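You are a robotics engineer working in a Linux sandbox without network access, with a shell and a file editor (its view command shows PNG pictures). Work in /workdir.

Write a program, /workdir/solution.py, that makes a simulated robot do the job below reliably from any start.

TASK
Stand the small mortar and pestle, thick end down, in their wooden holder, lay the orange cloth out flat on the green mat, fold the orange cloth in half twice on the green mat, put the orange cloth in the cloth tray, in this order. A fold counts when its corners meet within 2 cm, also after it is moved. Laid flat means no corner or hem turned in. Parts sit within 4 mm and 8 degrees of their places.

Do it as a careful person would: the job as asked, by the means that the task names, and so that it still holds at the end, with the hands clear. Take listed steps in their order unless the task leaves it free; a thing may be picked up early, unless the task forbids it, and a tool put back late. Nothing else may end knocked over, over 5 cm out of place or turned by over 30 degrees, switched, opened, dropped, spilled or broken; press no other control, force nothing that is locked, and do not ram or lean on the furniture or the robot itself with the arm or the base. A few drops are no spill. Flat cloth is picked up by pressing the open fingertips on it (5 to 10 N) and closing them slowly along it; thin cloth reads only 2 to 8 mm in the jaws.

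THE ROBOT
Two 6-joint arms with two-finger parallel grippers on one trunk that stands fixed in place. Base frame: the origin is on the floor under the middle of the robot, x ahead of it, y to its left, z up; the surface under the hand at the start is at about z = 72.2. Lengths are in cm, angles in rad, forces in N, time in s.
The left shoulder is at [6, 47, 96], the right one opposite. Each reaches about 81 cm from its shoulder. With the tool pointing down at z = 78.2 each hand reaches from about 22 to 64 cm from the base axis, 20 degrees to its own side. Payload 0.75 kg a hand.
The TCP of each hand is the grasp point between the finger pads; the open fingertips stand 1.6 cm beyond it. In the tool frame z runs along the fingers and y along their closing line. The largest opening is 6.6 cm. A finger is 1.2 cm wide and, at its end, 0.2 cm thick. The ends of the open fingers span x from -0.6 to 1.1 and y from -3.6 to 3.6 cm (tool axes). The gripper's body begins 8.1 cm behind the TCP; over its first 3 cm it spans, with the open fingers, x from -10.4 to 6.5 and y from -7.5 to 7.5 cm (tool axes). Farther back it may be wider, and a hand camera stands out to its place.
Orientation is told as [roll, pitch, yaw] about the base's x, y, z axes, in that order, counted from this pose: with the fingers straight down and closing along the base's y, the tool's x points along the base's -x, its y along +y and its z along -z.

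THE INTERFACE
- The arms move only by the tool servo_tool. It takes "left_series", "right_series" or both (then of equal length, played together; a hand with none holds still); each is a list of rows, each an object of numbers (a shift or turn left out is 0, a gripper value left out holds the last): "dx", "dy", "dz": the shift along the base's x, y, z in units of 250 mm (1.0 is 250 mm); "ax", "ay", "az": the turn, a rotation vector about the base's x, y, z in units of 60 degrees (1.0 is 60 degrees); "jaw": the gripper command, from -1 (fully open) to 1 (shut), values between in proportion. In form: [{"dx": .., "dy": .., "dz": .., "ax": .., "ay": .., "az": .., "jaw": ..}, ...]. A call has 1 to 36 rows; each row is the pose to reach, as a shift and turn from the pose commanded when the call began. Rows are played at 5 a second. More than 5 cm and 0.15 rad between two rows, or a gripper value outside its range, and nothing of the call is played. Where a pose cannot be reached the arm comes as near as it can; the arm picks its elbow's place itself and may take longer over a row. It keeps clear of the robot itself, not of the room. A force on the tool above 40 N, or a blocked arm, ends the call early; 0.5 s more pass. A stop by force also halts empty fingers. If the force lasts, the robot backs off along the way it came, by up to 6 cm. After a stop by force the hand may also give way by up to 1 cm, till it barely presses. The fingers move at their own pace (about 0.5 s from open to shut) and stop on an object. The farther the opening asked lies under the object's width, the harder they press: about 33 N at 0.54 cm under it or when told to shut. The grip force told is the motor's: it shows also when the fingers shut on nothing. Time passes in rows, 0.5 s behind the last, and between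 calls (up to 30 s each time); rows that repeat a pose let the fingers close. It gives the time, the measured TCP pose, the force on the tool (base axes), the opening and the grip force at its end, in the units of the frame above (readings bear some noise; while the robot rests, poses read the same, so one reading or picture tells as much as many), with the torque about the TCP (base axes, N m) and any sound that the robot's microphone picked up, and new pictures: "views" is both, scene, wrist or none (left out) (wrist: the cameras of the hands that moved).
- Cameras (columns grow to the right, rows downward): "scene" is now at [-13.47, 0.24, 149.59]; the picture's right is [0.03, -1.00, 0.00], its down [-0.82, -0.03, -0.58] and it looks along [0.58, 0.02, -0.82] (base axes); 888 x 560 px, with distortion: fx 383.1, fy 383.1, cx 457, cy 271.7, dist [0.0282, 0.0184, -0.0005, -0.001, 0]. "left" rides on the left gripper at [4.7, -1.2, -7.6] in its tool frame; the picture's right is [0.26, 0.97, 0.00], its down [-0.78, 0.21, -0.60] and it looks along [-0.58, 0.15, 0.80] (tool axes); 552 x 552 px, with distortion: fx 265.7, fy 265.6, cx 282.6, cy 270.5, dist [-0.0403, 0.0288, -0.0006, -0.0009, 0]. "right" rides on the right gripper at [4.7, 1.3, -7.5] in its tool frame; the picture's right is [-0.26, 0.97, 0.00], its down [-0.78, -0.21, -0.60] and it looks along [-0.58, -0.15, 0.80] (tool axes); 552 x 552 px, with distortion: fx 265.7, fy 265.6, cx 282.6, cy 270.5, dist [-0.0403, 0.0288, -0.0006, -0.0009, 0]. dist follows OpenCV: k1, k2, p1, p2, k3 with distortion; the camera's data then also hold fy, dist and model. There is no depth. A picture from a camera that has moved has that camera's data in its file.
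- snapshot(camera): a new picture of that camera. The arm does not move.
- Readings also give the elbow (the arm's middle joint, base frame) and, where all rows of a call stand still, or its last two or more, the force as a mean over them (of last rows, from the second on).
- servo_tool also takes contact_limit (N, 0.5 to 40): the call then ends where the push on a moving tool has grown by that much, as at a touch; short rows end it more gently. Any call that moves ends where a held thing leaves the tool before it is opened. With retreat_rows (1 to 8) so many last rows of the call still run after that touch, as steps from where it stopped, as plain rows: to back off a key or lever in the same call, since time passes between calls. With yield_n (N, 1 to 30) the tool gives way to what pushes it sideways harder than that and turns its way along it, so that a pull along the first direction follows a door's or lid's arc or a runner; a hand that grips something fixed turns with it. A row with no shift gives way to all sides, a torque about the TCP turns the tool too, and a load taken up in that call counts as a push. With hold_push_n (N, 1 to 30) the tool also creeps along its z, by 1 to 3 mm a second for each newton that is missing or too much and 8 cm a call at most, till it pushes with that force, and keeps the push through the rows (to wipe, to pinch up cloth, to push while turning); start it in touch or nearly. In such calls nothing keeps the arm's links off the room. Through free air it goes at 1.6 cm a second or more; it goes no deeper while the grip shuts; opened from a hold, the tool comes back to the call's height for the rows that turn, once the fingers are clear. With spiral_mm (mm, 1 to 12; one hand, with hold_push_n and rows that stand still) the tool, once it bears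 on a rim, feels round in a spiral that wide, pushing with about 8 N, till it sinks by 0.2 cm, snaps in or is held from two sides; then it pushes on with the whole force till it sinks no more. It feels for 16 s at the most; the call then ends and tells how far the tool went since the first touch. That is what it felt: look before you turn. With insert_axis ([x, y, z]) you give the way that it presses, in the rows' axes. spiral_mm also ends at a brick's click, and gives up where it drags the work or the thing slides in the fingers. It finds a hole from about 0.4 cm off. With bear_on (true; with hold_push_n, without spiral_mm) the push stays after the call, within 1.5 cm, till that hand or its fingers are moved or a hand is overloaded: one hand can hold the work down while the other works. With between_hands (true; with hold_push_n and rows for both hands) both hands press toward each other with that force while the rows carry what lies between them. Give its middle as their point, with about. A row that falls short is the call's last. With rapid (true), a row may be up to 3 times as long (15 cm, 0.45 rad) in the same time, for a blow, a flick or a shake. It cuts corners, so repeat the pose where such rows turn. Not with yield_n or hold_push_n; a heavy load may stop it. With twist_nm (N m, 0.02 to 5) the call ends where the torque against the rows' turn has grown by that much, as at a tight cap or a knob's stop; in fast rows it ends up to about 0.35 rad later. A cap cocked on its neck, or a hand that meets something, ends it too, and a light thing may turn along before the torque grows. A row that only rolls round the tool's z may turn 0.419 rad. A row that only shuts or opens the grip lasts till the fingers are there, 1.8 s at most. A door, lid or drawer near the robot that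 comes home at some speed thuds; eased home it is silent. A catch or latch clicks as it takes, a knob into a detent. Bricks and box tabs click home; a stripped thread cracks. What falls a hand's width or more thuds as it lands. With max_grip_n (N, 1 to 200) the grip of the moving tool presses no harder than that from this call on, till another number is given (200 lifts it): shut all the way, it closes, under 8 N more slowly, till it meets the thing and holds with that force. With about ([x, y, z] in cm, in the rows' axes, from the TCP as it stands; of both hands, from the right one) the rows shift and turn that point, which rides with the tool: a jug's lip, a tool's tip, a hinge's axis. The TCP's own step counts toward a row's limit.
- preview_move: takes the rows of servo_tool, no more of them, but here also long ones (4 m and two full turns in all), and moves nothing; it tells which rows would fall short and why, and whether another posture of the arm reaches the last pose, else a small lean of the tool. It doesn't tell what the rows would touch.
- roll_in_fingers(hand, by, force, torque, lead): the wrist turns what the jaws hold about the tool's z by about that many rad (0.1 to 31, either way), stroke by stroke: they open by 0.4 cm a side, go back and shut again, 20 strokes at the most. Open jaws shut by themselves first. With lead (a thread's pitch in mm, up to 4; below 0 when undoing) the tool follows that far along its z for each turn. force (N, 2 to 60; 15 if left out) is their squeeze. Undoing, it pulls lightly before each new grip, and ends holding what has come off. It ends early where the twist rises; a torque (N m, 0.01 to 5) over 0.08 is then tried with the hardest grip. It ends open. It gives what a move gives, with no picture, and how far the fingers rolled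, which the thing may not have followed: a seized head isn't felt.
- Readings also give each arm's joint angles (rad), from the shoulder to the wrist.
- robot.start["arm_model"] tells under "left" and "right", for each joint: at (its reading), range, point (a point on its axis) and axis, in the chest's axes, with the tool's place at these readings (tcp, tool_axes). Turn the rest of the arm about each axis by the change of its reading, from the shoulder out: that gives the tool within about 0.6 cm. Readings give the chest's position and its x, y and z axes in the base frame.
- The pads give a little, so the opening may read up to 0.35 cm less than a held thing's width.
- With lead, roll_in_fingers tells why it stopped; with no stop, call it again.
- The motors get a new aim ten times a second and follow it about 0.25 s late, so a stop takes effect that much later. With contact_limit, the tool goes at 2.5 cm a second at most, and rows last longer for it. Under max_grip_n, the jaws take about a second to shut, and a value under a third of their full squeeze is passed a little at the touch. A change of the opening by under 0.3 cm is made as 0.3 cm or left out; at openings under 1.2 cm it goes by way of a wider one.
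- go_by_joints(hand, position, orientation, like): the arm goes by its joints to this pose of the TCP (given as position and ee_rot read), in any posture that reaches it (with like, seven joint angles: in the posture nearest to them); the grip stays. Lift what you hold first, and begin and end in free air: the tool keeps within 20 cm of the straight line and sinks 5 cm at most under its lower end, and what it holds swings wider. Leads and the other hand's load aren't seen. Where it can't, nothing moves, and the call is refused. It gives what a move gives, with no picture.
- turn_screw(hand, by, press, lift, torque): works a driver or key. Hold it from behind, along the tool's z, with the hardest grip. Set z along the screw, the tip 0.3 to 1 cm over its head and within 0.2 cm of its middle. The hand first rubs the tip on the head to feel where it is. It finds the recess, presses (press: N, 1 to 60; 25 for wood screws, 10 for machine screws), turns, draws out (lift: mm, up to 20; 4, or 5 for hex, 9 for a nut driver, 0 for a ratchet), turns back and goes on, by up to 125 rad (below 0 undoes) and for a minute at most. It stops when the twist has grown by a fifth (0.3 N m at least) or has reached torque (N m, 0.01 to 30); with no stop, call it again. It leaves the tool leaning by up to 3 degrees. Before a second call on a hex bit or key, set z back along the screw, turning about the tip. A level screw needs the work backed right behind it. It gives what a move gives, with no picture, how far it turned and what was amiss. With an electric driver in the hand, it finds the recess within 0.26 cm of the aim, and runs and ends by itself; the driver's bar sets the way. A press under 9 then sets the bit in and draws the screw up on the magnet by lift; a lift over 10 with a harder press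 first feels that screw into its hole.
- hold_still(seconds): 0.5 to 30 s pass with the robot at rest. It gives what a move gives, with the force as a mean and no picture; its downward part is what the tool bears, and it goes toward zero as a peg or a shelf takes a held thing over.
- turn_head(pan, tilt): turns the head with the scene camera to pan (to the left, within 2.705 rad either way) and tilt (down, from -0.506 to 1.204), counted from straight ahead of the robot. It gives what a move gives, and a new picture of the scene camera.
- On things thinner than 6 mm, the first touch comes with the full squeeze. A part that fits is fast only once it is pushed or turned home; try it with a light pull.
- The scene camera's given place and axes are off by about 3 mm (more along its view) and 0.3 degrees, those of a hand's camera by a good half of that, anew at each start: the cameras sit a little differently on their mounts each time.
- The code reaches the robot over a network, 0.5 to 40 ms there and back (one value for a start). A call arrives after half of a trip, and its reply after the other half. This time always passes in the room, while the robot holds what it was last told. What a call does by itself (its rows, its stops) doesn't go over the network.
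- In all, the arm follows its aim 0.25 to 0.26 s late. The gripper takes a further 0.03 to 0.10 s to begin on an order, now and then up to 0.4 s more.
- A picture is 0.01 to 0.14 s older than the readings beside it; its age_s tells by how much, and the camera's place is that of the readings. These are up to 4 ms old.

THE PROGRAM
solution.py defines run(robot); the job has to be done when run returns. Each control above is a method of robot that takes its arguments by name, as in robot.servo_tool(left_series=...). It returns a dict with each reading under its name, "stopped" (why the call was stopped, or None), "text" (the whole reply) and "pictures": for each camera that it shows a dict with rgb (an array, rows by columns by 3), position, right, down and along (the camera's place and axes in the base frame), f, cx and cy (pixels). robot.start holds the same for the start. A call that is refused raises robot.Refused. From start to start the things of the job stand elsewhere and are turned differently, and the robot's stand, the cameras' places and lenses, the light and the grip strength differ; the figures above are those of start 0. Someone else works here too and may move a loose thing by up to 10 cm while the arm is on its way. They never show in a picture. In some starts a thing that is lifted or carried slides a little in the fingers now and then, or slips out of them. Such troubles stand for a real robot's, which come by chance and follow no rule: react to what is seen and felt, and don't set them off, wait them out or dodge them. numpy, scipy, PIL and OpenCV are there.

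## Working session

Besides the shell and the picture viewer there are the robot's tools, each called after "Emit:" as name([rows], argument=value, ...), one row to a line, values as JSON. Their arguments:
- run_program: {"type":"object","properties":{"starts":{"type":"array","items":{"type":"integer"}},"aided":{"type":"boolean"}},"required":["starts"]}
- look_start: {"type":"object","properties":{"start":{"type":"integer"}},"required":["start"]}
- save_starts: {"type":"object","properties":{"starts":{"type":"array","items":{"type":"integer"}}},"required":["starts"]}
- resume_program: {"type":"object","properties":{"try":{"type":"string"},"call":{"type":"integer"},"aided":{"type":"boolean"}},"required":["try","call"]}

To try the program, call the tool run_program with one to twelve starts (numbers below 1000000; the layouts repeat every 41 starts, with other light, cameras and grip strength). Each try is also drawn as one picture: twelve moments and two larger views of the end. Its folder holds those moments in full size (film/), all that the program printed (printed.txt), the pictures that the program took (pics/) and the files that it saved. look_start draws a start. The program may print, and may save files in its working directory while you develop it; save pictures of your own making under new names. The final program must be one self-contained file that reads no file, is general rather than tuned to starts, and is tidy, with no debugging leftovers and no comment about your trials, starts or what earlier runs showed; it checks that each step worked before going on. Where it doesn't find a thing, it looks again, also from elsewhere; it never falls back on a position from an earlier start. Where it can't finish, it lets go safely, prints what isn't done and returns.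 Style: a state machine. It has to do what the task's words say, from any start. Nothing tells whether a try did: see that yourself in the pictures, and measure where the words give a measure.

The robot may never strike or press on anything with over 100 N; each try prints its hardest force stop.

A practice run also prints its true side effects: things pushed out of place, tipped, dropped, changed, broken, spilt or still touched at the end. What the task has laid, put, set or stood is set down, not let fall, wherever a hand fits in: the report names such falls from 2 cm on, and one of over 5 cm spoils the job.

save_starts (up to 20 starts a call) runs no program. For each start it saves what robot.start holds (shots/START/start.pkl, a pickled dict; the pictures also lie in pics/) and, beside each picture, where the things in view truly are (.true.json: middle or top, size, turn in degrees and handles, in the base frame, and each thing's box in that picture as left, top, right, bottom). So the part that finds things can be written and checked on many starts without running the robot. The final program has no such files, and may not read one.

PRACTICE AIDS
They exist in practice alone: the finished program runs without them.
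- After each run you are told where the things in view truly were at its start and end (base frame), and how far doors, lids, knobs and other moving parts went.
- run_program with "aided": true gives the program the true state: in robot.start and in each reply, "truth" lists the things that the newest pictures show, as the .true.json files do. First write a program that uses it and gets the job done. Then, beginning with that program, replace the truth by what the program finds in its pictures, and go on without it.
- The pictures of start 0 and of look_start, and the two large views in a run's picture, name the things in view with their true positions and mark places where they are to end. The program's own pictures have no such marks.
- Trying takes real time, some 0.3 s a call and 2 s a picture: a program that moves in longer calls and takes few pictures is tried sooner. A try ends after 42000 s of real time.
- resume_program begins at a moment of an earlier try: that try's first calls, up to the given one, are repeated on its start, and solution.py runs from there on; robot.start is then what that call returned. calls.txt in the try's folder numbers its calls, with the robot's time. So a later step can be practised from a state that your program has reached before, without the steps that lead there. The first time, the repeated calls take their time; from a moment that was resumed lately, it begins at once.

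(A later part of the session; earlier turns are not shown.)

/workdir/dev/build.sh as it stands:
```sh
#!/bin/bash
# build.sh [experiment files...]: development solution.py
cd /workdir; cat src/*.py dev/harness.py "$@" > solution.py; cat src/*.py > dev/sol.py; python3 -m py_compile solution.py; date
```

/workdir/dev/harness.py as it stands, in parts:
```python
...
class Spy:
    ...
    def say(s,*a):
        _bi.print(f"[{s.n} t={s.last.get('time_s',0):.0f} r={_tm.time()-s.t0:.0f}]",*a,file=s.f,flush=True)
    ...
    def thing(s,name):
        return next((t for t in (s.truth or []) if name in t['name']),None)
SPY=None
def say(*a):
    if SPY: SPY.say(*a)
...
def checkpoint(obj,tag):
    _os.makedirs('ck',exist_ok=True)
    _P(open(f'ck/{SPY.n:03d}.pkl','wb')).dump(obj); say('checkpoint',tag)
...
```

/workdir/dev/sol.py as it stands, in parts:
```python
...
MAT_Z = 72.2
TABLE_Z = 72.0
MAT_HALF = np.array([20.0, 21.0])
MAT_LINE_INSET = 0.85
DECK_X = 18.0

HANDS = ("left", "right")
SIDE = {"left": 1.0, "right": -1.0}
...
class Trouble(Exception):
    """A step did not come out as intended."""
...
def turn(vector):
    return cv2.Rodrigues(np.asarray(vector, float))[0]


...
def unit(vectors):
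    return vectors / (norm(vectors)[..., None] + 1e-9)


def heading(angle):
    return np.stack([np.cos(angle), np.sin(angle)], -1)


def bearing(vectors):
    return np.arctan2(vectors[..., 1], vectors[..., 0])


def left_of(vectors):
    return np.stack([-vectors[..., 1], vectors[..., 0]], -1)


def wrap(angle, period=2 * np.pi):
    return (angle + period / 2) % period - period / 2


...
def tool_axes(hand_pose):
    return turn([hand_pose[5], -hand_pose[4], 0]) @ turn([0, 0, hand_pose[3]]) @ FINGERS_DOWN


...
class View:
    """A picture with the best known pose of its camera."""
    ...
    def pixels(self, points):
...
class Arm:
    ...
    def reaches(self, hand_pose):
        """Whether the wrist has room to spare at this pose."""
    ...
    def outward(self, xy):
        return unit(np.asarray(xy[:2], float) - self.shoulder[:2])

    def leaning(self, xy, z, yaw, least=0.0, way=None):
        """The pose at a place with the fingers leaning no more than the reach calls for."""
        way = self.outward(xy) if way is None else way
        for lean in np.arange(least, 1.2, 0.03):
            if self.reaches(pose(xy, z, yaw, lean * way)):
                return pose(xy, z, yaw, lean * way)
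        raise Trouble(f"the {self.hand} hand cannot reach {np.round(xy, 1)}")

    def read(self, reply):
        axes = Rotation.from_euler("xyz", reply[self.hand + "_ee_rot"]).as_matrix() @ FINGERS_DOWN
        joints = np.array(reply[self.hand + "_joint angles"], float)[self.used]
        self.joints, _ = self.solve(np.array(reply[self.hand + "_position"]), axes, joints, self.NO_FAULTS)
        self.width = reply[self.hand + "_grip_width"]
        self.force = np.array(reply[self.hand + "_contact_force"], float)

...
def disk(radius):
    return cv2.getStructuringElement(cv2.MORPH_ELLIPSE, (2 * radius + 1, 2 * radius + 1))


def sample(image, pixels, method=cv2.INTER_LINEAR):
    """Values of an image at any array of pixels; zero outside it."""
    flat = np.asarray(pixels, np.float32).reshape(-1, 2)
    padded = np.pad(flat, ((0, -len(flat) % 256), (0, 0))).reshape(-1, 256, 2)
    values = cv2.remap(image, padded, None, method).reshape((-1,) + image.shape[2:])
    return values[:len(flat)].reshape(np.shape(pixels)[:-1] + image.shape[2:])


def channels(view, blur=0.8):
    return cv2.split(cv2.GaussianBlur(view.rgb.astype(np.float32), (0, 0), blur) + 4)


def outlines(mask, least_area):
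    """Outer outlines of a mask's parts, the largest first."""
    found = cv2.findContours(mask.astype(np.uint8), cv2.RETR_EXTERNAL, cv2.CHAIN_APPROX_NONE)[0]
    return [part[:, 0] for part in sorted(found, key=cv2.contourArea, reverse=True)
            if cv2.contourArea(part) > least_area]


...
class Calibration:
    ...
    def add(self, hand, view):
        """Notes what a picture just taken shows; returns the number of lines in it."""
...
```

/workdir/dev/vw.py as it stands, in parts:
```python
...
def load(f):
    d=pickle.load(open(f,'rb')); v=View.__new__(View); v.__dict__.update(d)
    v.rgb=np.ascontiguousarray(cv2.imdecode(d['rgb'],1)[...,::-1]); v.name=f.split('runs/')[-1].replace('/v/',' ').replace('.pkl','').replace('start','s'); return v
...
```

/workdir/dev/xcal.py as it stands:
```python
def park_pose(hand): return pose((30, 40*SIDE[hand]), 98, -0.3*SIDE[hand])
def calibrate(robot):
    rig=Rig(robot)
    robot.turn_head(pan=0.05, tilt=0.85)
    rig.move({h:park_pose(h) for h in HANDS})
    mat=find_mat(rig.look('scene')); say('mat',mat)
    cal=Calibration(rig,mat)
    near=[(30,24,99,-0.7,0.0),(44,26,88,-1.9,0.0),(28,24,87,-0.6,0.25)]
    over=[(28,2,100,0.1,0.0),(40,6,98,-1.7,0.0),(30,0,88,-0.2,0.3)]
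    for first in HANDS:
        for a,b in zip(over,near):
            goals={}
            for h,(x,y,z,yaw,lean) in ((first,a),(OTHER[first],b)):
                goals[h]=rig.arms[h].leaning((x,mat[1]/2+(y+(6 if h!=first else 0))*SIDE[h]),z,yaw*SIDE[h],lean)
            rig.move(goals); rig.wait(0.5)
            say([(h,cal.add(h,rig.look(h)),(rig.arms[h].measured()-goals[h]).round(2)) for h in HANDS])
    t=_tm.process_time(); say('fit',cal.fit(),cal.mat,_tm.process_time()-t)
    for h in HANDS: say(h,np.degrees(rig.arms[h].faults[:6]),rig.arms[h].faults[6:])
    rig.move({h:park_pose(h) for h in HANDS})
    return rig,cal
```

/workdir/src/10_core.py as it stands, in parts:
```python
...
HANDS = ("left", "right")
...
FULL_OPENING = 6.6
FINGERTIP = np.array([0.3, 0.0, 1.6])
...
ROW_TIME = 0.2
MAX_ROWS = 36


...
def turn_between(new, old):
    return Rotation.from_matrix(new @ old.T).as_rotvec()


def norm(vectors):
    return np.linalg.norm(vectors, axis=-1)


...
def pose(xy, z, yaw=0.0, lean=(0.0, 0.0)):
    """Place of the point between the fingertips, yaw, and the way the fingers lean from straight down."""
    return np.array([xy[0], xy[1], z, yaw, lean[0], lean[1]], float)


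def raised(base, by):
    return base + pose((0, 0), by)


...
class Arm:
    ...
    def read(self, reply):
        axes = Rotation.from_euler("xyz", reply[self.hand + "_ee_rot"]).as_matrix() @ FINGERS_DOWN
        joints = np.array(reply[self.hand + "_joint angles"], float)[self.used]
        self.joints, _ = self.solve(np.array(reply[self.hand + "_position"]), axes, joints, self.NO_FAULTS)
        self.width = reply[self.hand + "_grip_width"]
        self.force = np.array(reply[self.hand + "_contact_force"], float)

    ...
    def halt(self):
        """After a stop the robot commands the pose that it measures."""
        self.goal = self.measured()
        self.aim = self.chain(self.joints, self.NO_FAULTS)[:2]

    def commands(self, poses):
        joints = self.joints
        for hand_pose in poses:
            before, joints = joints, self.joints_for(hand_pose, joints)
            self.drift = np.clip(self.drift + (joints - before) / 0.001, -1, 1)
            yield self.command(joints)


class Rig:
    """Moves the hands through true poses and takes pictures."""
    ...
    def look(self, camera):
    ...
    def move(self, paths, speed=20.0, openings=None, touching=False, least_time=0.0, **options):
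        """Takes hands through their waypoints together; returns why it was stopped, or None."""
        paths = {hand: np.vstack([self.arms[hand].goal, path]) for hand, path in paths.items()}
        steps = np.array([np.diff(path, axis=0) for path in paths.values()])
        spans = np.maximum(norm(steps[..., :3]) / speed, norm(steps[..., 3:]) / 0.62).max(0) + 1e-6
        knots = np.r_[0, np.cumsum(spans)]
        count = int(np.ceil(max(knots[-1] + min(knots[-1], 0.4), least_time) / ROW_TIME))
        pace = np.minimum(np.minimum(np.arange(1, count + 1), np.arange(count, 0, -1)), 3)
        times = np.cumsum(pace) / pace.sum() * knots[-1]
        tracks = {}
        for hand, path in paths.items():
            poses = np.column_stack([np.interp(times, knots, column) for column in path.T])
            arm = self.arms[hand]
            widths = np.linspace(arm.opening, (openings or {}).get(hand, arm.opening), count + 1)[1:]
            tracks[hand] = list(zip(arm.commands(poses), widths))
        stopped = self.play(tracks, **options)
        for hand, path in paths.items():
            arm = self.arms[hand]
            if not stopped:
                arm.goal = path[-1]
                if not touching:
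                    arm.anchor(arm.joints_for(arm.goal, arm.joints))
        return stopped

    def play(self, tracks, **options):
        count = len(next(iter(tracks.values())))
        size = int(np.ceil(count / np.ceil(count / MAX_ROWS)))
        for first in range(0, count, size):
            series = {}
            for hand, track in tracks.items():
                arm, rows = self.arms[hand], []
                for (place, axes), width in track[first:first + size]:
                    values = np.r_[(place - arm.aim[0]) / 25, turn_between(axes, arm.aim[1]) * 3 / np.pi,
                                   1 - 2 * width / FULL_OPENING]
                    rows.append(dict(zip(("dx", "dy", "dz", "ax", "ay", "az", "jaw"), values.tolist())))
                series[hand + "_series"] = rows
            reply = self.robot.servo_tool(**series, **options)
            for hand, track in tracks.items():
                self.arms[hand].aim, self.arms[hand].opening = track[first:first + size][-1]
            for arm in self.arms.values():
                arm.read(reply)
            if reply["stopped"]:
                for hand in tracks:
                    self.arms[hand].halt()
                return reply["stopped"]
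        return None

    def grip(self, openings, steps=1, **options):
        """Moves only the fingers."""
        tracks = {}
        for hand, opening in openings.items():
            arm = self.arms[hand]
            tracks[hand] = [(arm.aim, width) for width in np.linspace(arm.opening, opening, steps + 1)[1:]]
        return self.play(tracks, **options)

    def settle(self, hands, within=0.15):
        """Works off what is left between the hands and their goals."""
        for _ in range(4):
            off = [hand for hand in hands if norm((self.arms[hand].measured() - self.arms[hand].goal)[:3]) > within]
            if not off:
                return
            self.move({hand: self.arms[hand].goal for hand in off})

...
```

View /workdir/start0/pics/000_scene.png

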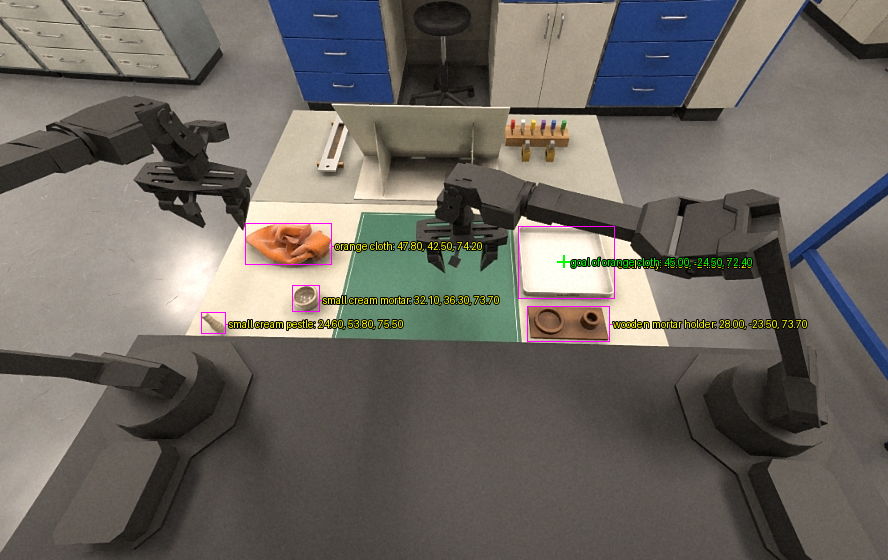

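```bash
cd /workdir && cat dev/e5.py dev/mont.py; cat runs/007_start3/log.txt | cut -c1-600; cat shots/0/pics/*scene*.true.json | head -c 3500; ls runs
```

```text
def main(robot):
    rig,cal=calibrate(robot); mat=cal.mat
    checkpoint((rig,cal),'cal')
    A=rig.arms; y0=mat[1]/2
    p=cloth_outline(rig.look('scene'),mat,74); c=p.mean(0)
    g=pose(c,73.8,-0.3)
    rig.move({'left':[raised(g,12),g]}); rig.grip({'left':0}); say('w',A['left'].width)
    rig.move({'left':A['left'].leaning(c,108,-0.3)})
    h='left'
    for k in range(2):
        o=OTHER[h]; s=SIDE[h]
        top=(38,y0-s*10)
        rig.move({h:A[h].leaning(top,116,-s*0.8),o:park_pose(o)}); rig.wait(0.5)
        rig.look('scene'); T=ctruth(robot); L=116-T[:,2].min(); say('hang',L,T.tolist())
        z=MAT_Z+L
        rig.move({h:[A[h].leaning(top,z+0.5,-s*0.8),A[h].leaning((38,top[1]+s*6),z-2,-s*0.8),A[h].leaning((38,top[1]+s*24),z-15,-s*0.5)]},speed=12)
        p=cloth_outline(rig.look('scene'),mat); tip=p[np.argmin(p[:,1]*s)]
        rig.move({o:A[o].leaning(tip+(0,-s*2),MAT_Z+10,s*1.2)})
        p=cloth_outline(rig.look(o),mat); p=p[norm(p-tip)<12]; tip=p[np.argmin(p[:,1]*s)]
        inward=unit(p[norm(p-tip)<5].mean(0)-tip); say('tip',tip,inward,ctruth(robot).tolist())
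        xy=tip+2.5*inward
        yaw=near_yaw(A[o],xy,bearing(inward))
        pinch(rig,{o:A[o].leaning(xy,MAT_Z+0.1,yaw,way=inward)})
        rig.look(o)
        rig.move({o:A[o].leaning((38,y0-s*10),100,s*0.8),h:A[h].leaning((38,y0+s*12),100,-s*0.8)})
        if k==0:
            rig.grip({h:6.6}); rig.move({h:park_pose(h),o:A[o].leaning((38,y0-s*10),116,s*0.8)}); h=o
    checkpoint((rig,cal),'diag')
    rig.move({h:A[h].leaning((30,y0+SIDE[h]*18.5),100,-SIDE[h]*1.57,0.6,np.array([0,-SIDE[h]])) for h in HANDS},speed=10)
    rig.look('scene'); rig.look('left'); say('diag',ctruth(robot).tolist(),[a.width for a in A.values()])
    rig.move({h:[A[h].leaning((x,y0+SIDE[h]*18.5),z,-SIDE[h]*1.57,0.6,np.array([0,-SIDE[h]])) for x,z in ((30,94),(34,91),(50,74))] for h in HANDS},speed=10)
    rig.grip({h:6.6 for h in HANDS})
    rig.move({h:[raised(A[h].goal,8)+pose((0,4*SIDE[h]),0),park_pose(h)] for h in HANDS})
    rig.look('scene'); say('laid',ctruth(robot).tolist())
    rig.move({'left':A['left'].leaning((28,y0+2),100,0)}); rig.look('left')
    checkpoint((rig,cal),'tri')
import sys
from PIL import Image, ImageDraw
def mont(files, out='/tmp/m.png', cols=3, size=None, crop=None):
    ims=[]
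    for f in files:
        im=Image.open(f).convert('RGB') if isinstance(f,str) else Image.fromarray(f)
        if crop and im.size[0]>600: im=im.crop(crop)
        if size:
            s=min(size[0]/im.size[0], size[1]/im.size[1]); im=im.resize((int(im.size[0]*s),int(im.size[1]*s)),Image.LANCZOS)
        if isinstance(f,str): ImageDraw.Draw(im).text((3,3),f.replace('runs/','').replace('/pics','')[-34:],fill=(255,255,0))
        ims.append(im)
    w=max(i.size[0] for i in ims); h=max(i.size[1] for i in ims)
    cols=min(cols,len(ims))
    W=Image.new('RGB',(w*cols,h*((len(ims)+cols-1)//cols)))
    for k,im in enumerate(ims): W.paste(im,((k%cols)*w,(k//cols)*h))
    W.save(out)
if __name__=='__main__':
    a=sys.argv[1:]
    mont(a[3:],cols=int(a[0]),size=(int(a[1]),int(a[2])))
[4 t=8 r=6] left [32. 12. 73.  0.  0.  0.] left hand would fall short: row 19, 20, 21, 22, 23, 24 (row 19: the arm would meet the robot's body; short by 0.3 cm and 0.0 rad; no clear posture reaches the last pose from here; it does with the tool turned by [-0.192, 0.192, -0.017] rad about the base axes) ['stopped', 'text', 'left hand would fall short', 'truth', 'pictures']
[5 t=8 r=6] Traceback (most recent call last):
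  File "solution.py", line 580, in run
    try: main(SPY)
         ~~~~^^^^^
  File "solution.py", line 613, in main
    s=pose((32,12),z,yaw,(lean,0)); probe('left',s,s-pose((12,0),0))
                                    ~~~~~^^^^^^^^^^^^^^^^^^^^^^^^^^^
  File "solution.py", line 608, in probe
    arm=rig.arms[h]; rig.move({h:[raised(start,8),start]}); rig.settle([h])
                     ~~~~~~~~^^^^^^^^^^^^^^^^^^^^^^^^^^^^^
  File "solution.py", line 288, in move
    stopped = self.play(tracks, **options)
  File "solution.py", line 309, in play
    reply = self.robot.servo_tool(**series, **options)
  File "solution.py", line 543, in call
    rep=getattr(s._r,name)(**kw); s.last={**s.last,'truth':None,**rep}
           ~~~~~~~~~~~~^^
Refused: row 15 steps farther than a row can; nothing moved

[5 t=8 r=6] end
{"time_s": 0.0, "things": [{"name": "small cream mortar", "centre": [32.1, 36.3, 73.7], "size": [5.6, 5.6, 3.4], "yaw": 0.0, "tilt": 0, "foot_top_z": [72.0, 75.4], "box": [292, 285, 319, 311]}, {"name": "small cream pestle", "centre": [24.6, 53.8, 75.5], "size": [2.0, 2.0, 7.0], "yaw": 50.0, "tilt": 0, "foot_top_z": [72.0, 79.0], "box": [201, 312, 225, 333]}, {"name": "orange cloth", "centre": [47.8, 42.5, 74.2], "corners": [[49.3, 56.4, 72.1], [43.7, 35.2, 75.7], [47.3, 33.1, 76.9], [54.5, 52.3, 73.3]], "top_z": 79.6, "own_corners": [[53.9, 39.0, 72.4], [45.2, 35.8, 72.1], [47.1, 39.7, 79.6], [51.4, 54.2, 72.1]], "lies_open": 0.23, "box": [245, 223, 331, 264]}, {"name": "green mat", "top": [41.5, 8.0, 72.2], "size": [42.0, 40.0], "yaw": -90.0}, {"name": "cloth tray", "top": [45.0, -24.5, 72.4], "size": [20.2, 19.7], "yaw": -90.0}, {"name": "wooden mortar holder", "centre": [28.0, -23.5, 73.7], "size": [17.0, 8.0, 3.4], "yaw": -90.0, "tilt": 0, "foot_top_z": [72.0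, 75.4], "box": [527, 306, 609, 341]}, {"name": "cloth tray", "centre": [45.0, -24.5, 73.2], "size": [21.0, 20.5, 2.5], "yaw": -90.0, "tilt": 0, "foot_top_z": [72.0, 74.5], "box": [518, 226, 614, 298]}]}002_start0
003_start0
003_start15
003_start17
003_start4
004_start15
004_start17
004_start4
005_start15
005_start4
006_start0
006_start15
006_start16
006_start4
006_start6
006_start7
007_start3
```

```bash
cd /workdir && python3 - <<'E'
import re
s=open('src/10_core.py').read()
old=s[s.index("    def play(self, tracks"):s.index("    def grip(self")]
new='''    def play(self, tracks, **options):
        """Sends tracks of (place, axes, opening) in as many calls and rows as the robot's limits ask for."""
        arms = [self.arms[hand] for hand in tracks]
        ahead = list(zip(*tracks.values()))
        while ahead:
            rows = [np.array([np.r_[np.zeros(6), arm.opening] for arm in arms])]
            while ahead and len(rows) <= MAX_ROWS - 3 and norm(rows[-1][:, 3:6]).max() < 2.6:
                reached = ahead.pop(0)
                row = np.array([np.r_[place - arm.aim[0], turn_between(axes, arm.aim[1]), opening]
                                for arm, (place, axes, opening) in zip(arms, reached)])
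                step = row - rows[-1]
                parts = 1 + int(max(norm(step[:, :3]).max() / 4.9, norm(step[:, 3:6]).max() / 0.147))
                rows += list(np.linspace(rows[-1], row, parts + 1)[1:])
            values = np.array(rows[1:]) / ROW_UNITS + np.eye(7)[6]
            reply = self.robot.servo_tool(**options, **{
                arm.hand + "_series": [dict(zip(ROW_FIELDS, row)) for row in values[:, i].tolist()]
                for i, arm in enumerate(arms)})
            for arm, (place, axes, opening) in zip(arms, reached):
                arm.aim, arm.opening = (place, axes), opening
            for arm in self.arms.values():
                arm.read(reply)
            if reply["stopped"]:
                for arm in arms:
                    arm.halt()
                return reply["stopped"]
        return None

'''
s=s.replace(old,new)
s=s.replace("tracks[hand] = list(zip(arm.commands(poses), widths))","tracks[hand] = [(*aim, width) for aim, width in zip(arm.commands(poses), widths)]")
s=s.replace("tracks[hand] = [(arm.aim, width) for","tracks[hand] = [(*arm.aim, width) for")
s=s.replace("MAX_ROWS = 36\n",'''ROW_FIELDS = ("dx", "dy", "dz", "ax", "ay", "az", "jaw")
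ROW_UNITS = np.repeat([25.0, np.pi / 3, -FULL_OPENING / 2], [3, 3, 1])
MAX_ROWS = 36
''')
open('src/10_core.py','w').write(s)
E
cat > dev/e6.py <<'E'
def main(robot):
    rig=Rig(robot); say(_os.getcwd(), _os.cpu_count())
    rig.move({h:park_pose(h) for h in HANDS})
    def probe(h,start,end):
        arm=rig.arms[h]; rig.move({h:[raised(arm.goal,3),raised(start,5),start]}); rig.settle([h])
        d=(end-start)[:3]
        rows=[dict(zip(('dx','dy','dz'),(d*k/32/25).tolist())) for k in range(1,33)]
        rep=robot._r.preview_move(**{h+'_series':rows}); t=str(rep.get(h+' hand would fall short'))
        k=int(t.split()[1].strip(',')) if t.startswith('row') else 33
        say(h,start,'limit',start[0]+d[0]*(k-1)/32,t[t.find('('):][:70], (arm.aim[0]+arm.aim[1]@FINGERTIP-start[:3]))
    for yaw,lean,z in ((0,(0,0),72.6),(-1.57,(0,0),72.6),(-1.57,(0,-0.3),72.6),(-1.57,(0,-0.6),72.6),(-1.57,(0.2,0),73.5),(-1.57,(0.4,0),74),(-1.57,(0.6,0),75),(-1.57,(-0.2,0),73.5),(-0.8,(0,0),72.6),(-2.3,(0,0),72.6),(-1.57,(0,0),75),(-1.57,(0,0),77),(0,(0,0),75),(0,(0,0),77),(0,(0.3,0),73),(0,(-0.3,0),73)):
        s=pose((35,12),z,yaw,lean); probe('left',s,s-pose((16,0),0))
    rig.move({'left':[raised(rig.arms['left'].goal,10),pose((36,12),80,-3.0)]}); rig.look('left')
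    rig.move({'left':pose((36,20),85,-1.57,(0,-0.7)),'right':pose((36,-12),76,1.57)}); rig.look('left')
    rig.move({'right':pose((36,-12),76,0)}); rig.look('left')
E
dev/build.sh dev/xcal.py dev/xcloth.py dev/e6.py
```

```text
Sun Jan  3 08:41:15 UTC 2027
```

Emit:
run_program(starts=[3], aided=true)

```text
start 3: the program ran to its end; ended at 80 s after 70 calls; force stops 0; side effects: none; picture: runs/008_start3/film.png
truly, at the start (base frame, cm): small cream mortar middle [28.4, 29.6, 73.7], turned -89.0 degrees; small cream pestle middle [23.9, 39.4, 75.5], turned 176.0 degrees; orange cloth middle [39.2, 35.7, 73.8], its own corners [[44.5, 31.4, 72.1], [35.0, 28.9, 72.1], [39.9, 28.5, 78.1], [44.3, 47.7, 72.1]], 26% lying open; green mat top [36.5, 3.0, 72.2], turned -90.0 degrees; cloth tray top [40.0, -29.5, 72.4], turned -90.0 degrees; wooden mortar holder middle [23.0, -28.5, 73.7], turned -90.0 degrees; cloth tray middle [40.0, -29.5, 73.2], turned -90.0 degrees
truly, at the end (base frame, cm): small cream mortar middle [28.4, 29.6, 73.7], turned -89.0 degrees; small cream pestle middle [23.9, 39.4, 75.5], turned 176.0 degrees; orange cloth middle [39.2, 35.7, 73.8], its own corners [[44.5, 31.4, 72.1], [35.0, 28.9, 72.1], [39.9, 28.5, 78.1], [44.3, 47.7, 72.1]], 26% lying open; green mat top [36.5, 3.0, 72.2], turned -90.0 degrees; cloth tray top [40.0, -29.5, 72.4], turned -90.0 degrees; cloth tray middle [40.0, -29.5, 73.2], turned -90.0 degrees; wooden mortar holder middle [23.0, -28.5, 73.7], turned -90.0 degrees; leaflet middle [71.1, 6.0, 85.3], turned 90.0 degrees
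```

```bash
cd /workdir && dev/lg '008*' . 170; python3 dev/vw.py 3 450 '008_start3:*'
```

```text
== 008_start3
[0 t=0 r=0] /workdir/runs/008_start3 2
[5 t=9 r=7] left [35. 12. 72.6 0. 0. 0. ] limit 23.0 row 25: the arm would meet the robot's body; short by 0.5 cm and 0.0 [ 0.46 -0.71 1.37]
[8 t=14 r=11] left [35. 12. 72.6 -1.57 0. 0. ] limit 25.0 row 21: the arm would meet the robot's body; short by 0.8 cm and 0.0 [ 0.22 -0.25 0.93]
[10 t=17 r=13] left [35. 12. 72.6 -1.57 0. -0.3 ] limit 25.0 row 21: the arm would meet the robot's body; short by 0.8 cm and 0.0 [-0.2 0.26 -0.15]
[12 t=20 r=15] left [35. 12. 72.6 -1.57 0. -0.6 ] limit 25.0 row 21: the arm would meet the robot's body; short by 0.5 cm and 0.0 [ 0.15 -0.05 0.05]
[14 t=23 r=18] left [35. 12. 73.5 -1.57 0.2 0. ] limit 27.0 row 17: the arm would meet the robot's body; short by 0.4 cm and 0.0 [ 0.27 -0.43 0.61]
[17 t=26 r=21] left [35. 12. 74. -1.57 0.4 0. ] limit 29.0 row 13: the arm would meet the robot's body; short by 0.6 cm and 0.0 [ 0.09 -0.22 0.92]
[19 t=29 r=23] left [35. 12. 75. -1.57 0.6 0. ] limit 30.5 row 10: the arm would meet the robot's body; short by 0.5 cm and 0.0 [-0.16 0.31 -0.12]
[22 t=33 r=26] left [35. 12. 73.5 -1.57 -0.2 0. ] limit 22.0 row 27: the arm would meet the robot's body; short by 0.6 cm and 0.0 [ 0.28 -0.22 1.01]
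[24 t=36 r=29] left [35. 12. 72.6 -0.8 0. 0. ] limit 23.5 row 24: the arm would meet the robot's body; short by 0.9 cm and 0.0 [ 0.18 -0.24 0.22]
[27 t=42 r=33] left [35. 12. 72.6 -2.3 0. 0. ] limit 24.5 row 22: the arm would meet the robot's body; short by 0.6 cm and 0.0 [ 0.16 -0.26 0.93]
[32 t=47 r=37] left [35. 12. 75. -1.57 0. 0. ] limit 23.0 row 25: the arm would meet the robot's body; short by 0.7 cm and 0.0 [ 0.25 -0.24 1.04]
[34 t=50 r=39] left [35. 12. 77. -1.57 0. 0. ] limit 23.5 row 24: the arm would meet the robot's body; short by 0.6 cm and 0.0 [-0.11 0.21 -0.14]
[36 t=54 r=42] left [35. 12. 75. 0. 0. 0.] limit 20.0 row 31: the arm would meet the robot's body; short by 0.6 cm and 0.0 [-0.06 0.08 0.14]
[40 t=58 r=45] left [35. 12. 77. 0. 0. 0.] limit 19.0 e [ 0.4 -0.47 1.33]
[44 t=62 r=49] left [35. 12. 73. 0. 0.3 0. ] limit 26.5 row 18: the arm would meet the robot's body; short by 0.6 cm and 0.0 [ 0.18 -0.25 0.95]
[47 t=66 r=51] left [35. 12. 73. 0. -0.3 0. ] limit 19.0 e [ 0.26 -0.23 1.07]
[54 t=80 r=64] end
```

View /tmp/m.png

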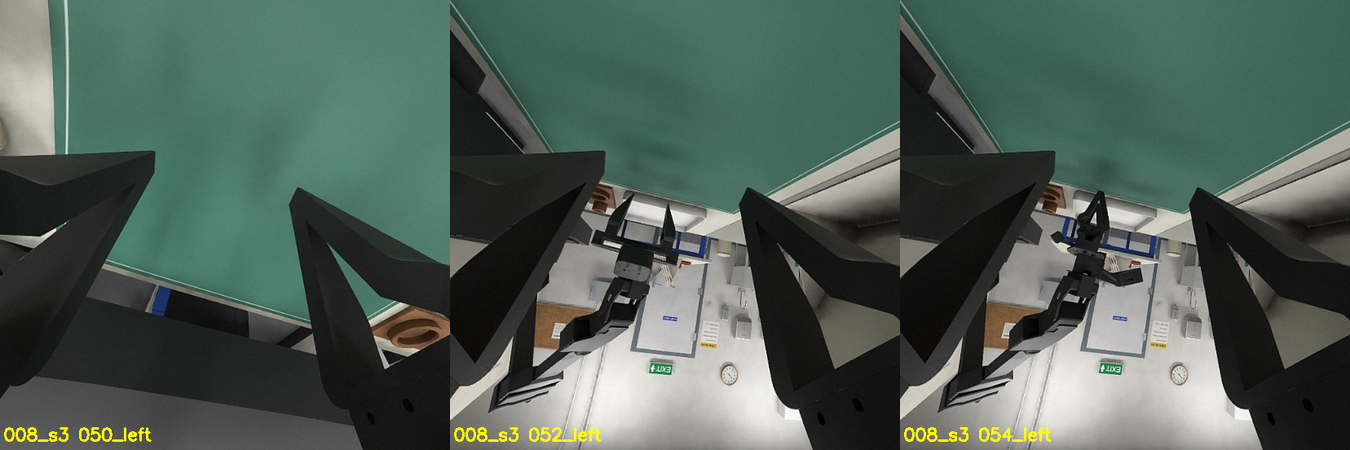

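```bash
cd /workdir
python3 - <<'E'
s=open('src/10_core.py').read()
old=s[s.index("    def leaning(self"):s.index("    def read(self")]
new='''    def within_reach(self, hand_pose):
        """The pose with the fingers leaning away from the shoulder as far as the reach calls for."""
        for lean in np.arange(0, 1.2, 0.03):
            leaning = hand_pose + pose((0, 0), 0, 0, lean * self.outward(hand_pose))
            if self.reaches(leaning):
                return leaning
        raise Trouble(f"the {self.hand} hand cannot reach {hand_pose[:3].round(1)}")

'''
s=s.replace(old,new).replace("DECK_X = 18.0\n","DECK_X = 18.0\nDECK_Z = 84.3\n")
open('src/10_core.py','w').write(s)
s=open('dev/xcal.py').read()
s=s.replace("goals[h]=rig.arms[h].leaning((x,mat[1]/2+(y+(6 if h!=first else 0))*SIDE[h]),z,yaw*SIDE[h],lean)","xy=(x,mat[1]/2+(y+(6 if h!=first else 0))*SIDE[h]); goals[h]=rig.arms[h].within_reach(pose(xy,z,yaw*SIDE[h],lean*rig.arms[h].outward(xy)))")
open('dev/xcal.py','w').write(s)
E
cat > dev/ocol.py <<'E'
from vw import *
ims=[]
for s in range(20):
    st=pickle.load(open(f'/workdir/shots/{s}/start.pkl','rb')); v=View(st['pictures']['scene'])
    import json
    T=json.load(open(glob.glob(f'/workdir/shots/{s}/pics/*scene*.true.json')[0]))['things']
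    t=next(t for t in T if 'orange' in t['name']); l,u,r_,d=t['box']
    r,g,b=channels(v); sl=(slice(u,d),slice(l,r_))
    rg=np.log(r/g)[sl]; rb=np.log(r/b)[sl]
    m=cv2.erode((rg>0.2).astype(np.uint8),disk(2))>0
    mt=next(t for t in T if 'mat' in t['name'])['top']
    tb=cv2.erode((rg<0.2).astype(np.uint8),disk(3))>0
    h=next((t for t in T if 'holder' in t['name']),None)
    hh=''
    if h and 'box' in h:
        l,u,r_,d=h['box']; hh=np.percentile(np.log(r/g)[u:d,l:r_],[50,90]),np.percentile(np.log(r/b)[u:d,l:r_],[50,90])
    print(s,'cloth rg',np.percentile(rg[m],[1,50]),'rb',np.percentile(rb[m],[1,50]),'table rg',np.percentile(rg[tb],[50,99]),'rb',np.percentile(rb[tb],[50,99]),*hh)
E
cat src/*.py > dev/sol.py; cd dev && python3 ocol.py
```

```text
0 cloth rg [0.35 0.54] rb [0.63 1.03] table rg [0.08 0.1 ] rb [0.21 0.28] [0.32 0.39] [0.61 0.79]
1 cloth rg [0.37 0.52] rb [0.6  1.01] table rg [0.04 0.07] rb [0.09 0.16] [0.27 0.32] [0.47 0.59]
2 cloth rg [0.25 0.43] rb [0.5 0.9] table rg [-0.    0.08] rb [0.05 0.26] [0.19 0.25] [0.42 0.56]
3 cloth rg [0.3  0.49] rb [0.53 0.93] table rg [0.04 0.06] rb [0.12 0.16] [0.27 0.34] [0.5  0.64]
4 cloth rg [0.33 0.57] rb [0.63 1.24] table rg [0.03 0.07] rb [0.16 0.24] [0.27 0.35] [0.56 0.74]
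5 cloth rg [0.3  0.52] rb [0.53 1.04] table rg [0.05 0.07] rb [0.16 0.22]
6 cloth rg [0.23 0.41] rb [0.41 0.88] table rg [-0.07 -0.05] rb [-0.04  0.02] [0.14 0.2 ] [0.29 0.43]
7 cloth rg [0.28 0.44] rb [0.45 0.83] table rg [-0.    0.03] rb [0.02 0.1 ] [0.23 0.28] [0.41 0.55]
8 cloth rg [0.33 0.55] rb [0.57 1.08] table rg [0.06 0.16] rb [0.16 0.33] [0.32 0.37] [0.57 0.71]
9 cloth rg [0.28 0.5 ] rb [0.52 1.03] table rg [-0.01  0.01] rb [0.04 0.12] [0.24 0.33] [0.47 0.67]
10 cloth rg [0.33 0.53] rb [0.55 1.04] table rg [0.03 0.07] rb [0.09 0.16] [0.27 0.34] [0.5  0.67]
11 cloth rg [0.31 0.51] rb [0.57 1.03] table rg [0.04 0.08] rb [0.16 0.3 ] [0.28 0.35] [0.56 0.73]
12 cloth rg [0.33 0.51] rb [0.57 1.04] table rg [0.02 0.03] rb [0.08 0.11] [0.06 0.28] [0.15 0.56]
13 cloth rg [0.3  0.52] rb [0.43 0.94] table rg [0.03 0.04] rb [0.05 0.08] [0.26 0.32] [0.41 0.54]
14 cloth rg [0.32 0.5 ] rb [0.58 1.17] table rg [-0.04 -0.01] rb [0.02 0.08] [0.17 0.25] [0.37 0.56]
15 cloth rg [0.32 0.48] rb [0.55 0.94] table rg [-0.    0.03] rb [0.09 0.16] [0.2  0.29] [0.42 0.6 ]
16 cloth rg [0.29 0.51] rb [0.47 1.08] table rg [0.   0.04] rb [0.02 0.14]
17 cloth rg [0.24 0.5 ] rb [0.47 1.  ] table rg [0.   0.11] rb [0.   0.25] [0.21 0.26] [0.33 0.47]
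18 cloth rg [0.26 0.5 ] rb [0.43 0.95] table rg [0.   0.02] rb [0.01 0.06] [0.25 0.31] [0.42 0.54]
19 cloth rg [0.32 0.5 ] rb [0.52 1.  ] table rg [0.02 0.03] rb [0.07 0.1 ] [0.25 0.31] [0.45 0.58]
```

```bash
cd /workdir && cat > src/30_bench.py <<'E'
# ---------------------------------------------------------------- room for the hands

def hand_points(hand_pose, opening):
    """Points on the outside of a hand: fingers, rail, camera and the bracket opposite it."""
    half = opening / 2
    side = [(x, half + 0.3, 1.6) for x in (-0.5, 1.1)] + [(x, half + 0.9, -1.0) for x in (-1.0, 1.3)]
    side += [(x, half + 2.2, -7.0) for x in (-1.5, 1.5)] + [(x, 7.5, z) for x in (-2, 2) for z in (-8.1, -10)]
    side += [(6.5, 3, -8.1), (5.5, 3, -6.8), (6.5, 3, -12), (-10.4, 2.5, -9), (-10.4, 2.5, -13), (-6, 2.5, -9)]
    points = np.vstack([side, np.array(side) * (1, -1, 1)])
    return hand_pose[:3] + (points - FINGERTIP) @ tool_axes(hand_pose).T


def hands_apart(poses):
    first, second = (hand_points(hand_pose, FULL_OPENING) for hand_pose in poses)
    return norm(first[:, None] - second).min() > 4.5 and (first.mean(0) - second.mean(0))[:2] @ (poses[0] - poses[1])[:2] > 0


class Bench:
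    """What is known to stand on the table, as boxes of middle, yaw, half sizes and top."""

    def __init__(self, mat):
        self.mat = mat
        self.boxes = {}

    def covers(self, name, xy, margin):
        middle, yaw, half, _ = self.boxes[name]
        local = (np.asarray(xy)[..., :2] - middle) @ turn([0, 0, yaw])[:2, :2]
        return np.all(np.abs(local) < np.add(half, margin), -1)

    def has_room(self, hand_pose, opening, ignoring=()):
        points = hand_points(hand_pose, opening)
        x, _, z = points.T
        blocked = (x < DECK_X) & (z < DECK_Z) | (x > self.mat[0] + MAT_HALF[0] + 2.5 + 0.15 * (z - TABLE_Z))
        for name, box in self.boxes.items():
            if name not in ignoring:
                blocked |= self.covers(name, points, 0.7) & (z < box[3] + 0.7)
        return not blocked.any()


def parked(hand):
    return pose((28, 44 * SIDE[hand]), 98, -0.3 * SIDE[hand])


E
cat > src/50_cloth.py <<'E'
# ---------------------------------------------------------------- seeing the cloth

CLOTH_SIDE = 30.0
OUTLINE_STEP = 0.25


def orange_mask(view):
    red, green, blue = channels(view)
    return ((red > 1.21 * green) & (red > 1.35 * blue) & (red > 40)).astype(np.uint8)


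def resampled(points):
    """A closed outline, counter-clockwise, in even steps."""
    points = np.vstack([points, points[:1]])
    if cv2.contourArea(points.astype(np.float32), True) < 0:
        points = points[::-1]
    run = np.r_[0, np.cumsum(norm(np.diff(points, axis=0)))]
    return np.column_stack([np.interp(np.arange(0, run[-1], OUTLINE_STEP), run, column) for column in points.T])


def cloth_outline(view, bench, z=MAT_Z + 0.2):
    """Outline of the largest orange patch over the table, as if it lay at the given height."""
    xs, ys = np.arange(-24, 27, OUTLINE_STEP) + bench.mat[0], np.arange(-46, 60, OUTLINE_STEP) + bench.mat[1]
    grid = np.stack(np.meshgrid(xs, ys, [z]), -1)[:, :, 0]
    mask = sample(orange_mask(view).astype(np.float32), view.pixels(grid)) > 0.5
    mask &= ~bench.covers("holder", grid, 1.5)
    found = outlines(cv2.morphologyEx(mask.astype(np.uint8), cv2.MORPH_CLOSE, disk(2)), 30 / OUTLINE_STEP ** 2)
    if not found:
        return None
    points = gaussian_filter1d(found[0] * OUTLINE_STEP + (xs[0], ys[0]), 1, axis=0, mode="wrap")
    return resampled(points)


def area_of(outline):
    return cv2.contourArea(outline.astype(np.float32))


def inner_angles(outline, reach=4.0):
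    steps = int(reach / OUTLINE_STEP)
    return (bearing(np.roll(outline, steps, 0) - outline) - bearing(np.roll(outline, -steps, 0) - outline)) % (2 * np.pi)


def tips_of(outline):
    """Indices of the outline's pointed places."""
    angles = gaussian_filter1d(inner_angles(outline, 3.0), 1, mode="wrap")
    sharpest = np.min([np.roll(angles, k) for k in range(-8, 9)], 0)
    return np.nonzero((angles <= sharpest) & (angles < 2.6))[0]


def straight_sides(outline):
    """Straight stretches between tips: their ends, the angles there, and how far they bulge."""
    angles, tips = inner_angles(outline), tips_of(outline)
    for first in tips:
        for second in tips:
            ends = outline[[first, second]]
            between = np.roll(outline, -first, 0)[:(second - first) % len(outline) + 1]
            bulge = np.abs((between - ends[0]) @ left_of(unit(ends[1] - ends[0]))).max()
            if norm(ends[1] - ends[0]) > 15 and bulge < 2.5:
                yield ends, angles[[first, second]], bulge


# ---------------------------------------------------------------- handling the cloth

PINCH_OPENING = 4.6
PINCH_FORCE = 6.0
EMPTY_WIDTH = 0.1


def pinch_poses(arm, bench, xy, yaw, z=MAT_Z + 0.1):
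    """Ways to set both fingertips down at a place, with their costs; the yaw asked for costs least."""
    found = []
    for turned in np.radians(np.arange(-180, 180, 15)):
        roll = wrap(yaw + turned - bearing(arm.outward(xy)))
        for lean in np.arange(-0.75, 0.8, 0.15):
            angle = bearing(arm.outward(xy)) + roll
            hand_pose = pose(xy, z, angle, lean * heading(angle))
            if abs(roll) < 2.3 and arm.reaches(raised(hand_pose, -1)) and bench.has_room(hand_pose, PINCH_OPENING):
                found.append((abs(turned) + abs(lean - 0.1), hand_pose))
    return sorted(found, key=lambda item: item[0])


def pinch_pair(rig, bench, points):
    """Poses for both hands at two places, closing across the line between them where the reach allows."""
    best = (np.inf, None)
    for left, right in (points, points[::-1]):
        choices = [pinch_poses(rig.arms[hand], bench, xy, bearing(other - xy))[:25]
                   for hand, xy, other in (("left", left, right), ("right", right, left))]
        for cost, first in choices[0]:
            for more, second in choices[1]:
                total = cost + more + abs(wrap(bearing(left - right) - np.pi / 2))
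                if total < best[0] and left[1] > right[1] - 3 and hands_apart((first, second)):
                    best = total, {"left": first, "right": second}
    return best[1]


def pinch(rig, goals, opening=PINCH_OPENING):
    """Presses the open fingertips on the cloth, closes them along it and lifts a little."""
    rig.move({hand: [rig.arms[hand].within_reach(raised(goal, 9)), raised(goal, 1.5)] for hand, goal in goals.items()},
             openings=dict.fromkeys(goals, opening))
    rig.move({hand: raised(goal, 0.2) for hand, goal in goals.items()}, speed=5, touching=True)
    rig.grip(dict.fromkeys(goals, opening), steps=4, hold_push_n=PINCH_FORCE)
    if rig.grip(dict.fromkeys(goals, 0.0), steps=3, hold_push_n=PINCH_FORCE):
        rig.grip(dict.fromkeys(goals, 0.0))
    rig.move({hand: raised(goal, 2.5) for hand, goal in goals.items()}, speed=10)


def holding(rig, hands):
    return all(rig.arms[hand].width > EMPTY_WIDTH for hand in hands)


def let_go(rig, hands):
    rig.grip(dict.fromkeys(hands, 3.0))
    rig.move({hand: [rig.arms[hand].within_reach(raised(rig.arms[hand].goal, 9)), parked(hand)] for hand in hands})


def carried_pair(rig, middle, z, span, twists):
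    """Poses of both hands when they hold a line across the robot's front."""
    lean = np.clip((27 - span) / 20, 0.1, 0.8)
    return {hand: rig.arms[hand].within_reach(pose(np.add(middle, (0, SIDE[hand] * span / 2)), z,
                                                   twists[hand] - SIDE[hand] * np.pi / 2, (0, -SIDE[hand] * lean)))
            for hand in HANDS}


def together(pairs):
    return {hand: [pair[hand] for pair in pairs] for hand in pairs[0]}


E
cat > dev/xcloth.py <<'E'
def ctruth(robot):
    t=robot.thing('orange cloth'); return (t['own_corners'],t.get('lies_open'),t.get('top_z')) if t else None
def make_bench(mat):
    b=Bench(mat)
    b.boxes['tray']=(mat[:2]+(3.5,-32.5),0,(10.3,10.5),74.5)
    b.boxes['holder']=(mat[:2]+(-13.5,-31.5),0,(4,8.5),80)
    return b
START=int(_os.getcwd().split('start')[-1].split('_')[0])
E
cat > dev/e7.py <<'E'
def drag_out(rig,bench,tip,inward,z):
    mat=bench.mat; A=rig.arms['left']; xy=tip+2.3*inward
    c=sorted(pinch_poses(A,bench,xy,bearing(inward),z)+[(k+0.3,p) for k,p in pinch_poses(A,bench,xy,bearing(-inward),z)],key=lambda i:i[0])
    if not c: return None
    g=c[0][1]; pinch(rig,{'left':g},5.5); say('single',g,A.width)
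    if not holding(rig,['left']): let_go(rig,['left']); return [xy]
    x=40; y=max(mat[1]-13,-14)
    rig.move({'left':[A.within_reach(p) for p in (pose((0.5*g[0]+20,g[1]),100,g[3]),pose((x,g[1]*0.7),114,-1.2),pose((x,y),114,-1.2))]})
    rig.look('scene'); say('hang',ctruth(SPY))
    rig.move({'left':[A.within_reach(pose((x,y+50*s),114-40.5*s,-1.2)) for s in (0.25,0.5,0.75,1)]},speed=16)
    end=A.goal[:2]; say('w',A.width)
    let_go(rig,['left']); return [end]
def spread(rig,bench,goals):
    mat=bench.mat
    pinch(rig,goals); say('pair',goals,[a.width for a in rig.arms.values()])
    if not holding(rig,HANDS): let_go(rig,HANDS); return [g[:2] for g in goals.values()]
    d=(goals['left']-goals['right'])[:2]; span=norm(d); mid=(goals['left']+goals['right'])[:2]/2
    tw={h:wrap(goals[h][3]-bearing(-SIDE[h]*d)) for h in HANDS}
    y0=mat[1]*0.6; x1=min(mat[0]+18,57); x0=max(22,x1-34)
    up={h:rig.arms[h].within_reach(raised(goals[h],22)+pose((np.array([38,y0])-mid)*0.6,0)) for h in HANDS}
    rig.move(together([up,carried_pair(rig,(38,y0),107,span,tw)]),speed=16)
    rig.look('scene'); say('hang',ctruth(SPY),[a.width for a in rig.arms.values()])
    rig.move(carried_pair(rig,(x0,y0),105,span,tw),speed=14)
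    rig.move(together([carried_pair(rig,(x0+(x1-x0)*s,y0),102-28.8*s,span,tw) for s in (0,0.25,0.5,0.75,1)]),speed=14)
    say('w',[a.width for a in rig.arms.values()])
    ends=[a.goal[:2] for a in rig.arms.values()]
    let_go(rig,HANDS); return ends
def flatten(rig,bench,rounds):
    held=[]
    for k in range(rounds+1):
        o=cloth_outline(rig.look('scene'),bench,73.2 if k==0 else 72.4); ar=area_of(o); say('LOOK',k,ar,ctruth(SPY))
        checkpoint((rig,bench,held),'look')
        if k==rounds or (ar>860 and (ctruth(SPY)[1] or 1)>0.97): return
        done=None
        if k>0 and ar>330:
            c=[]
            for ends,ang,bulge in straight_sides(o):
                L=norm(ends[1]-ends[0])
                cost=abs(L-29.5)*(0.1 if L<29.5 else 0.15)+0.8*np.abs(ang-1.6).sum()+0.4*bulge
                if len(held)==2 and max(min(norm(e-h) for e in ends) for h in held)<6: cost+=3
                c.append((cost,ends,ang,L,bulge))
            for cost,ends,ang,L,bulge in sorted(c,key=lambda i:i[0]):
                w=unit(ends[1]-ends[0]); pts=ends+np.outer([2.0,-2.0],w)+1.2*left_of(w)
                goals=pinch_pair(rig,bench,pts); say('side',cost,ends.ravel(),ang,L,bulge,goals is not None)
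                if goals and cost<3.5: done=spread(rig,bench,goals); break
        if done is None:
            ang=inner_angles(o); ref=np.mean(held,0) if held else o.mean(0)
            for i in sorted(tips_of(o),key=lambda i:ang[i]*4-norm(o[i]-ref)):
                inward=unit(o[norm(o-o[i])<5].mean(0)-o[i])
                done=drag_out(rig,bench,o[i],inward,MAT_Z+0.4)
                if done: break
        held=done
def main(robot):
    rig,cal=calibrate(robot); bench=make_bench(cal.mat)
    flatten(rig,bench,4)
E
sed -i 's/^def park_pose.*/def park_pose(hand): return parked(hand)/' dev/xcal.py
dev/build.sh dev/xcal.py dev/xcloth.py dev/e7.py
```

```text
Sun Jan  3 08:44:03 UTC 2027
```

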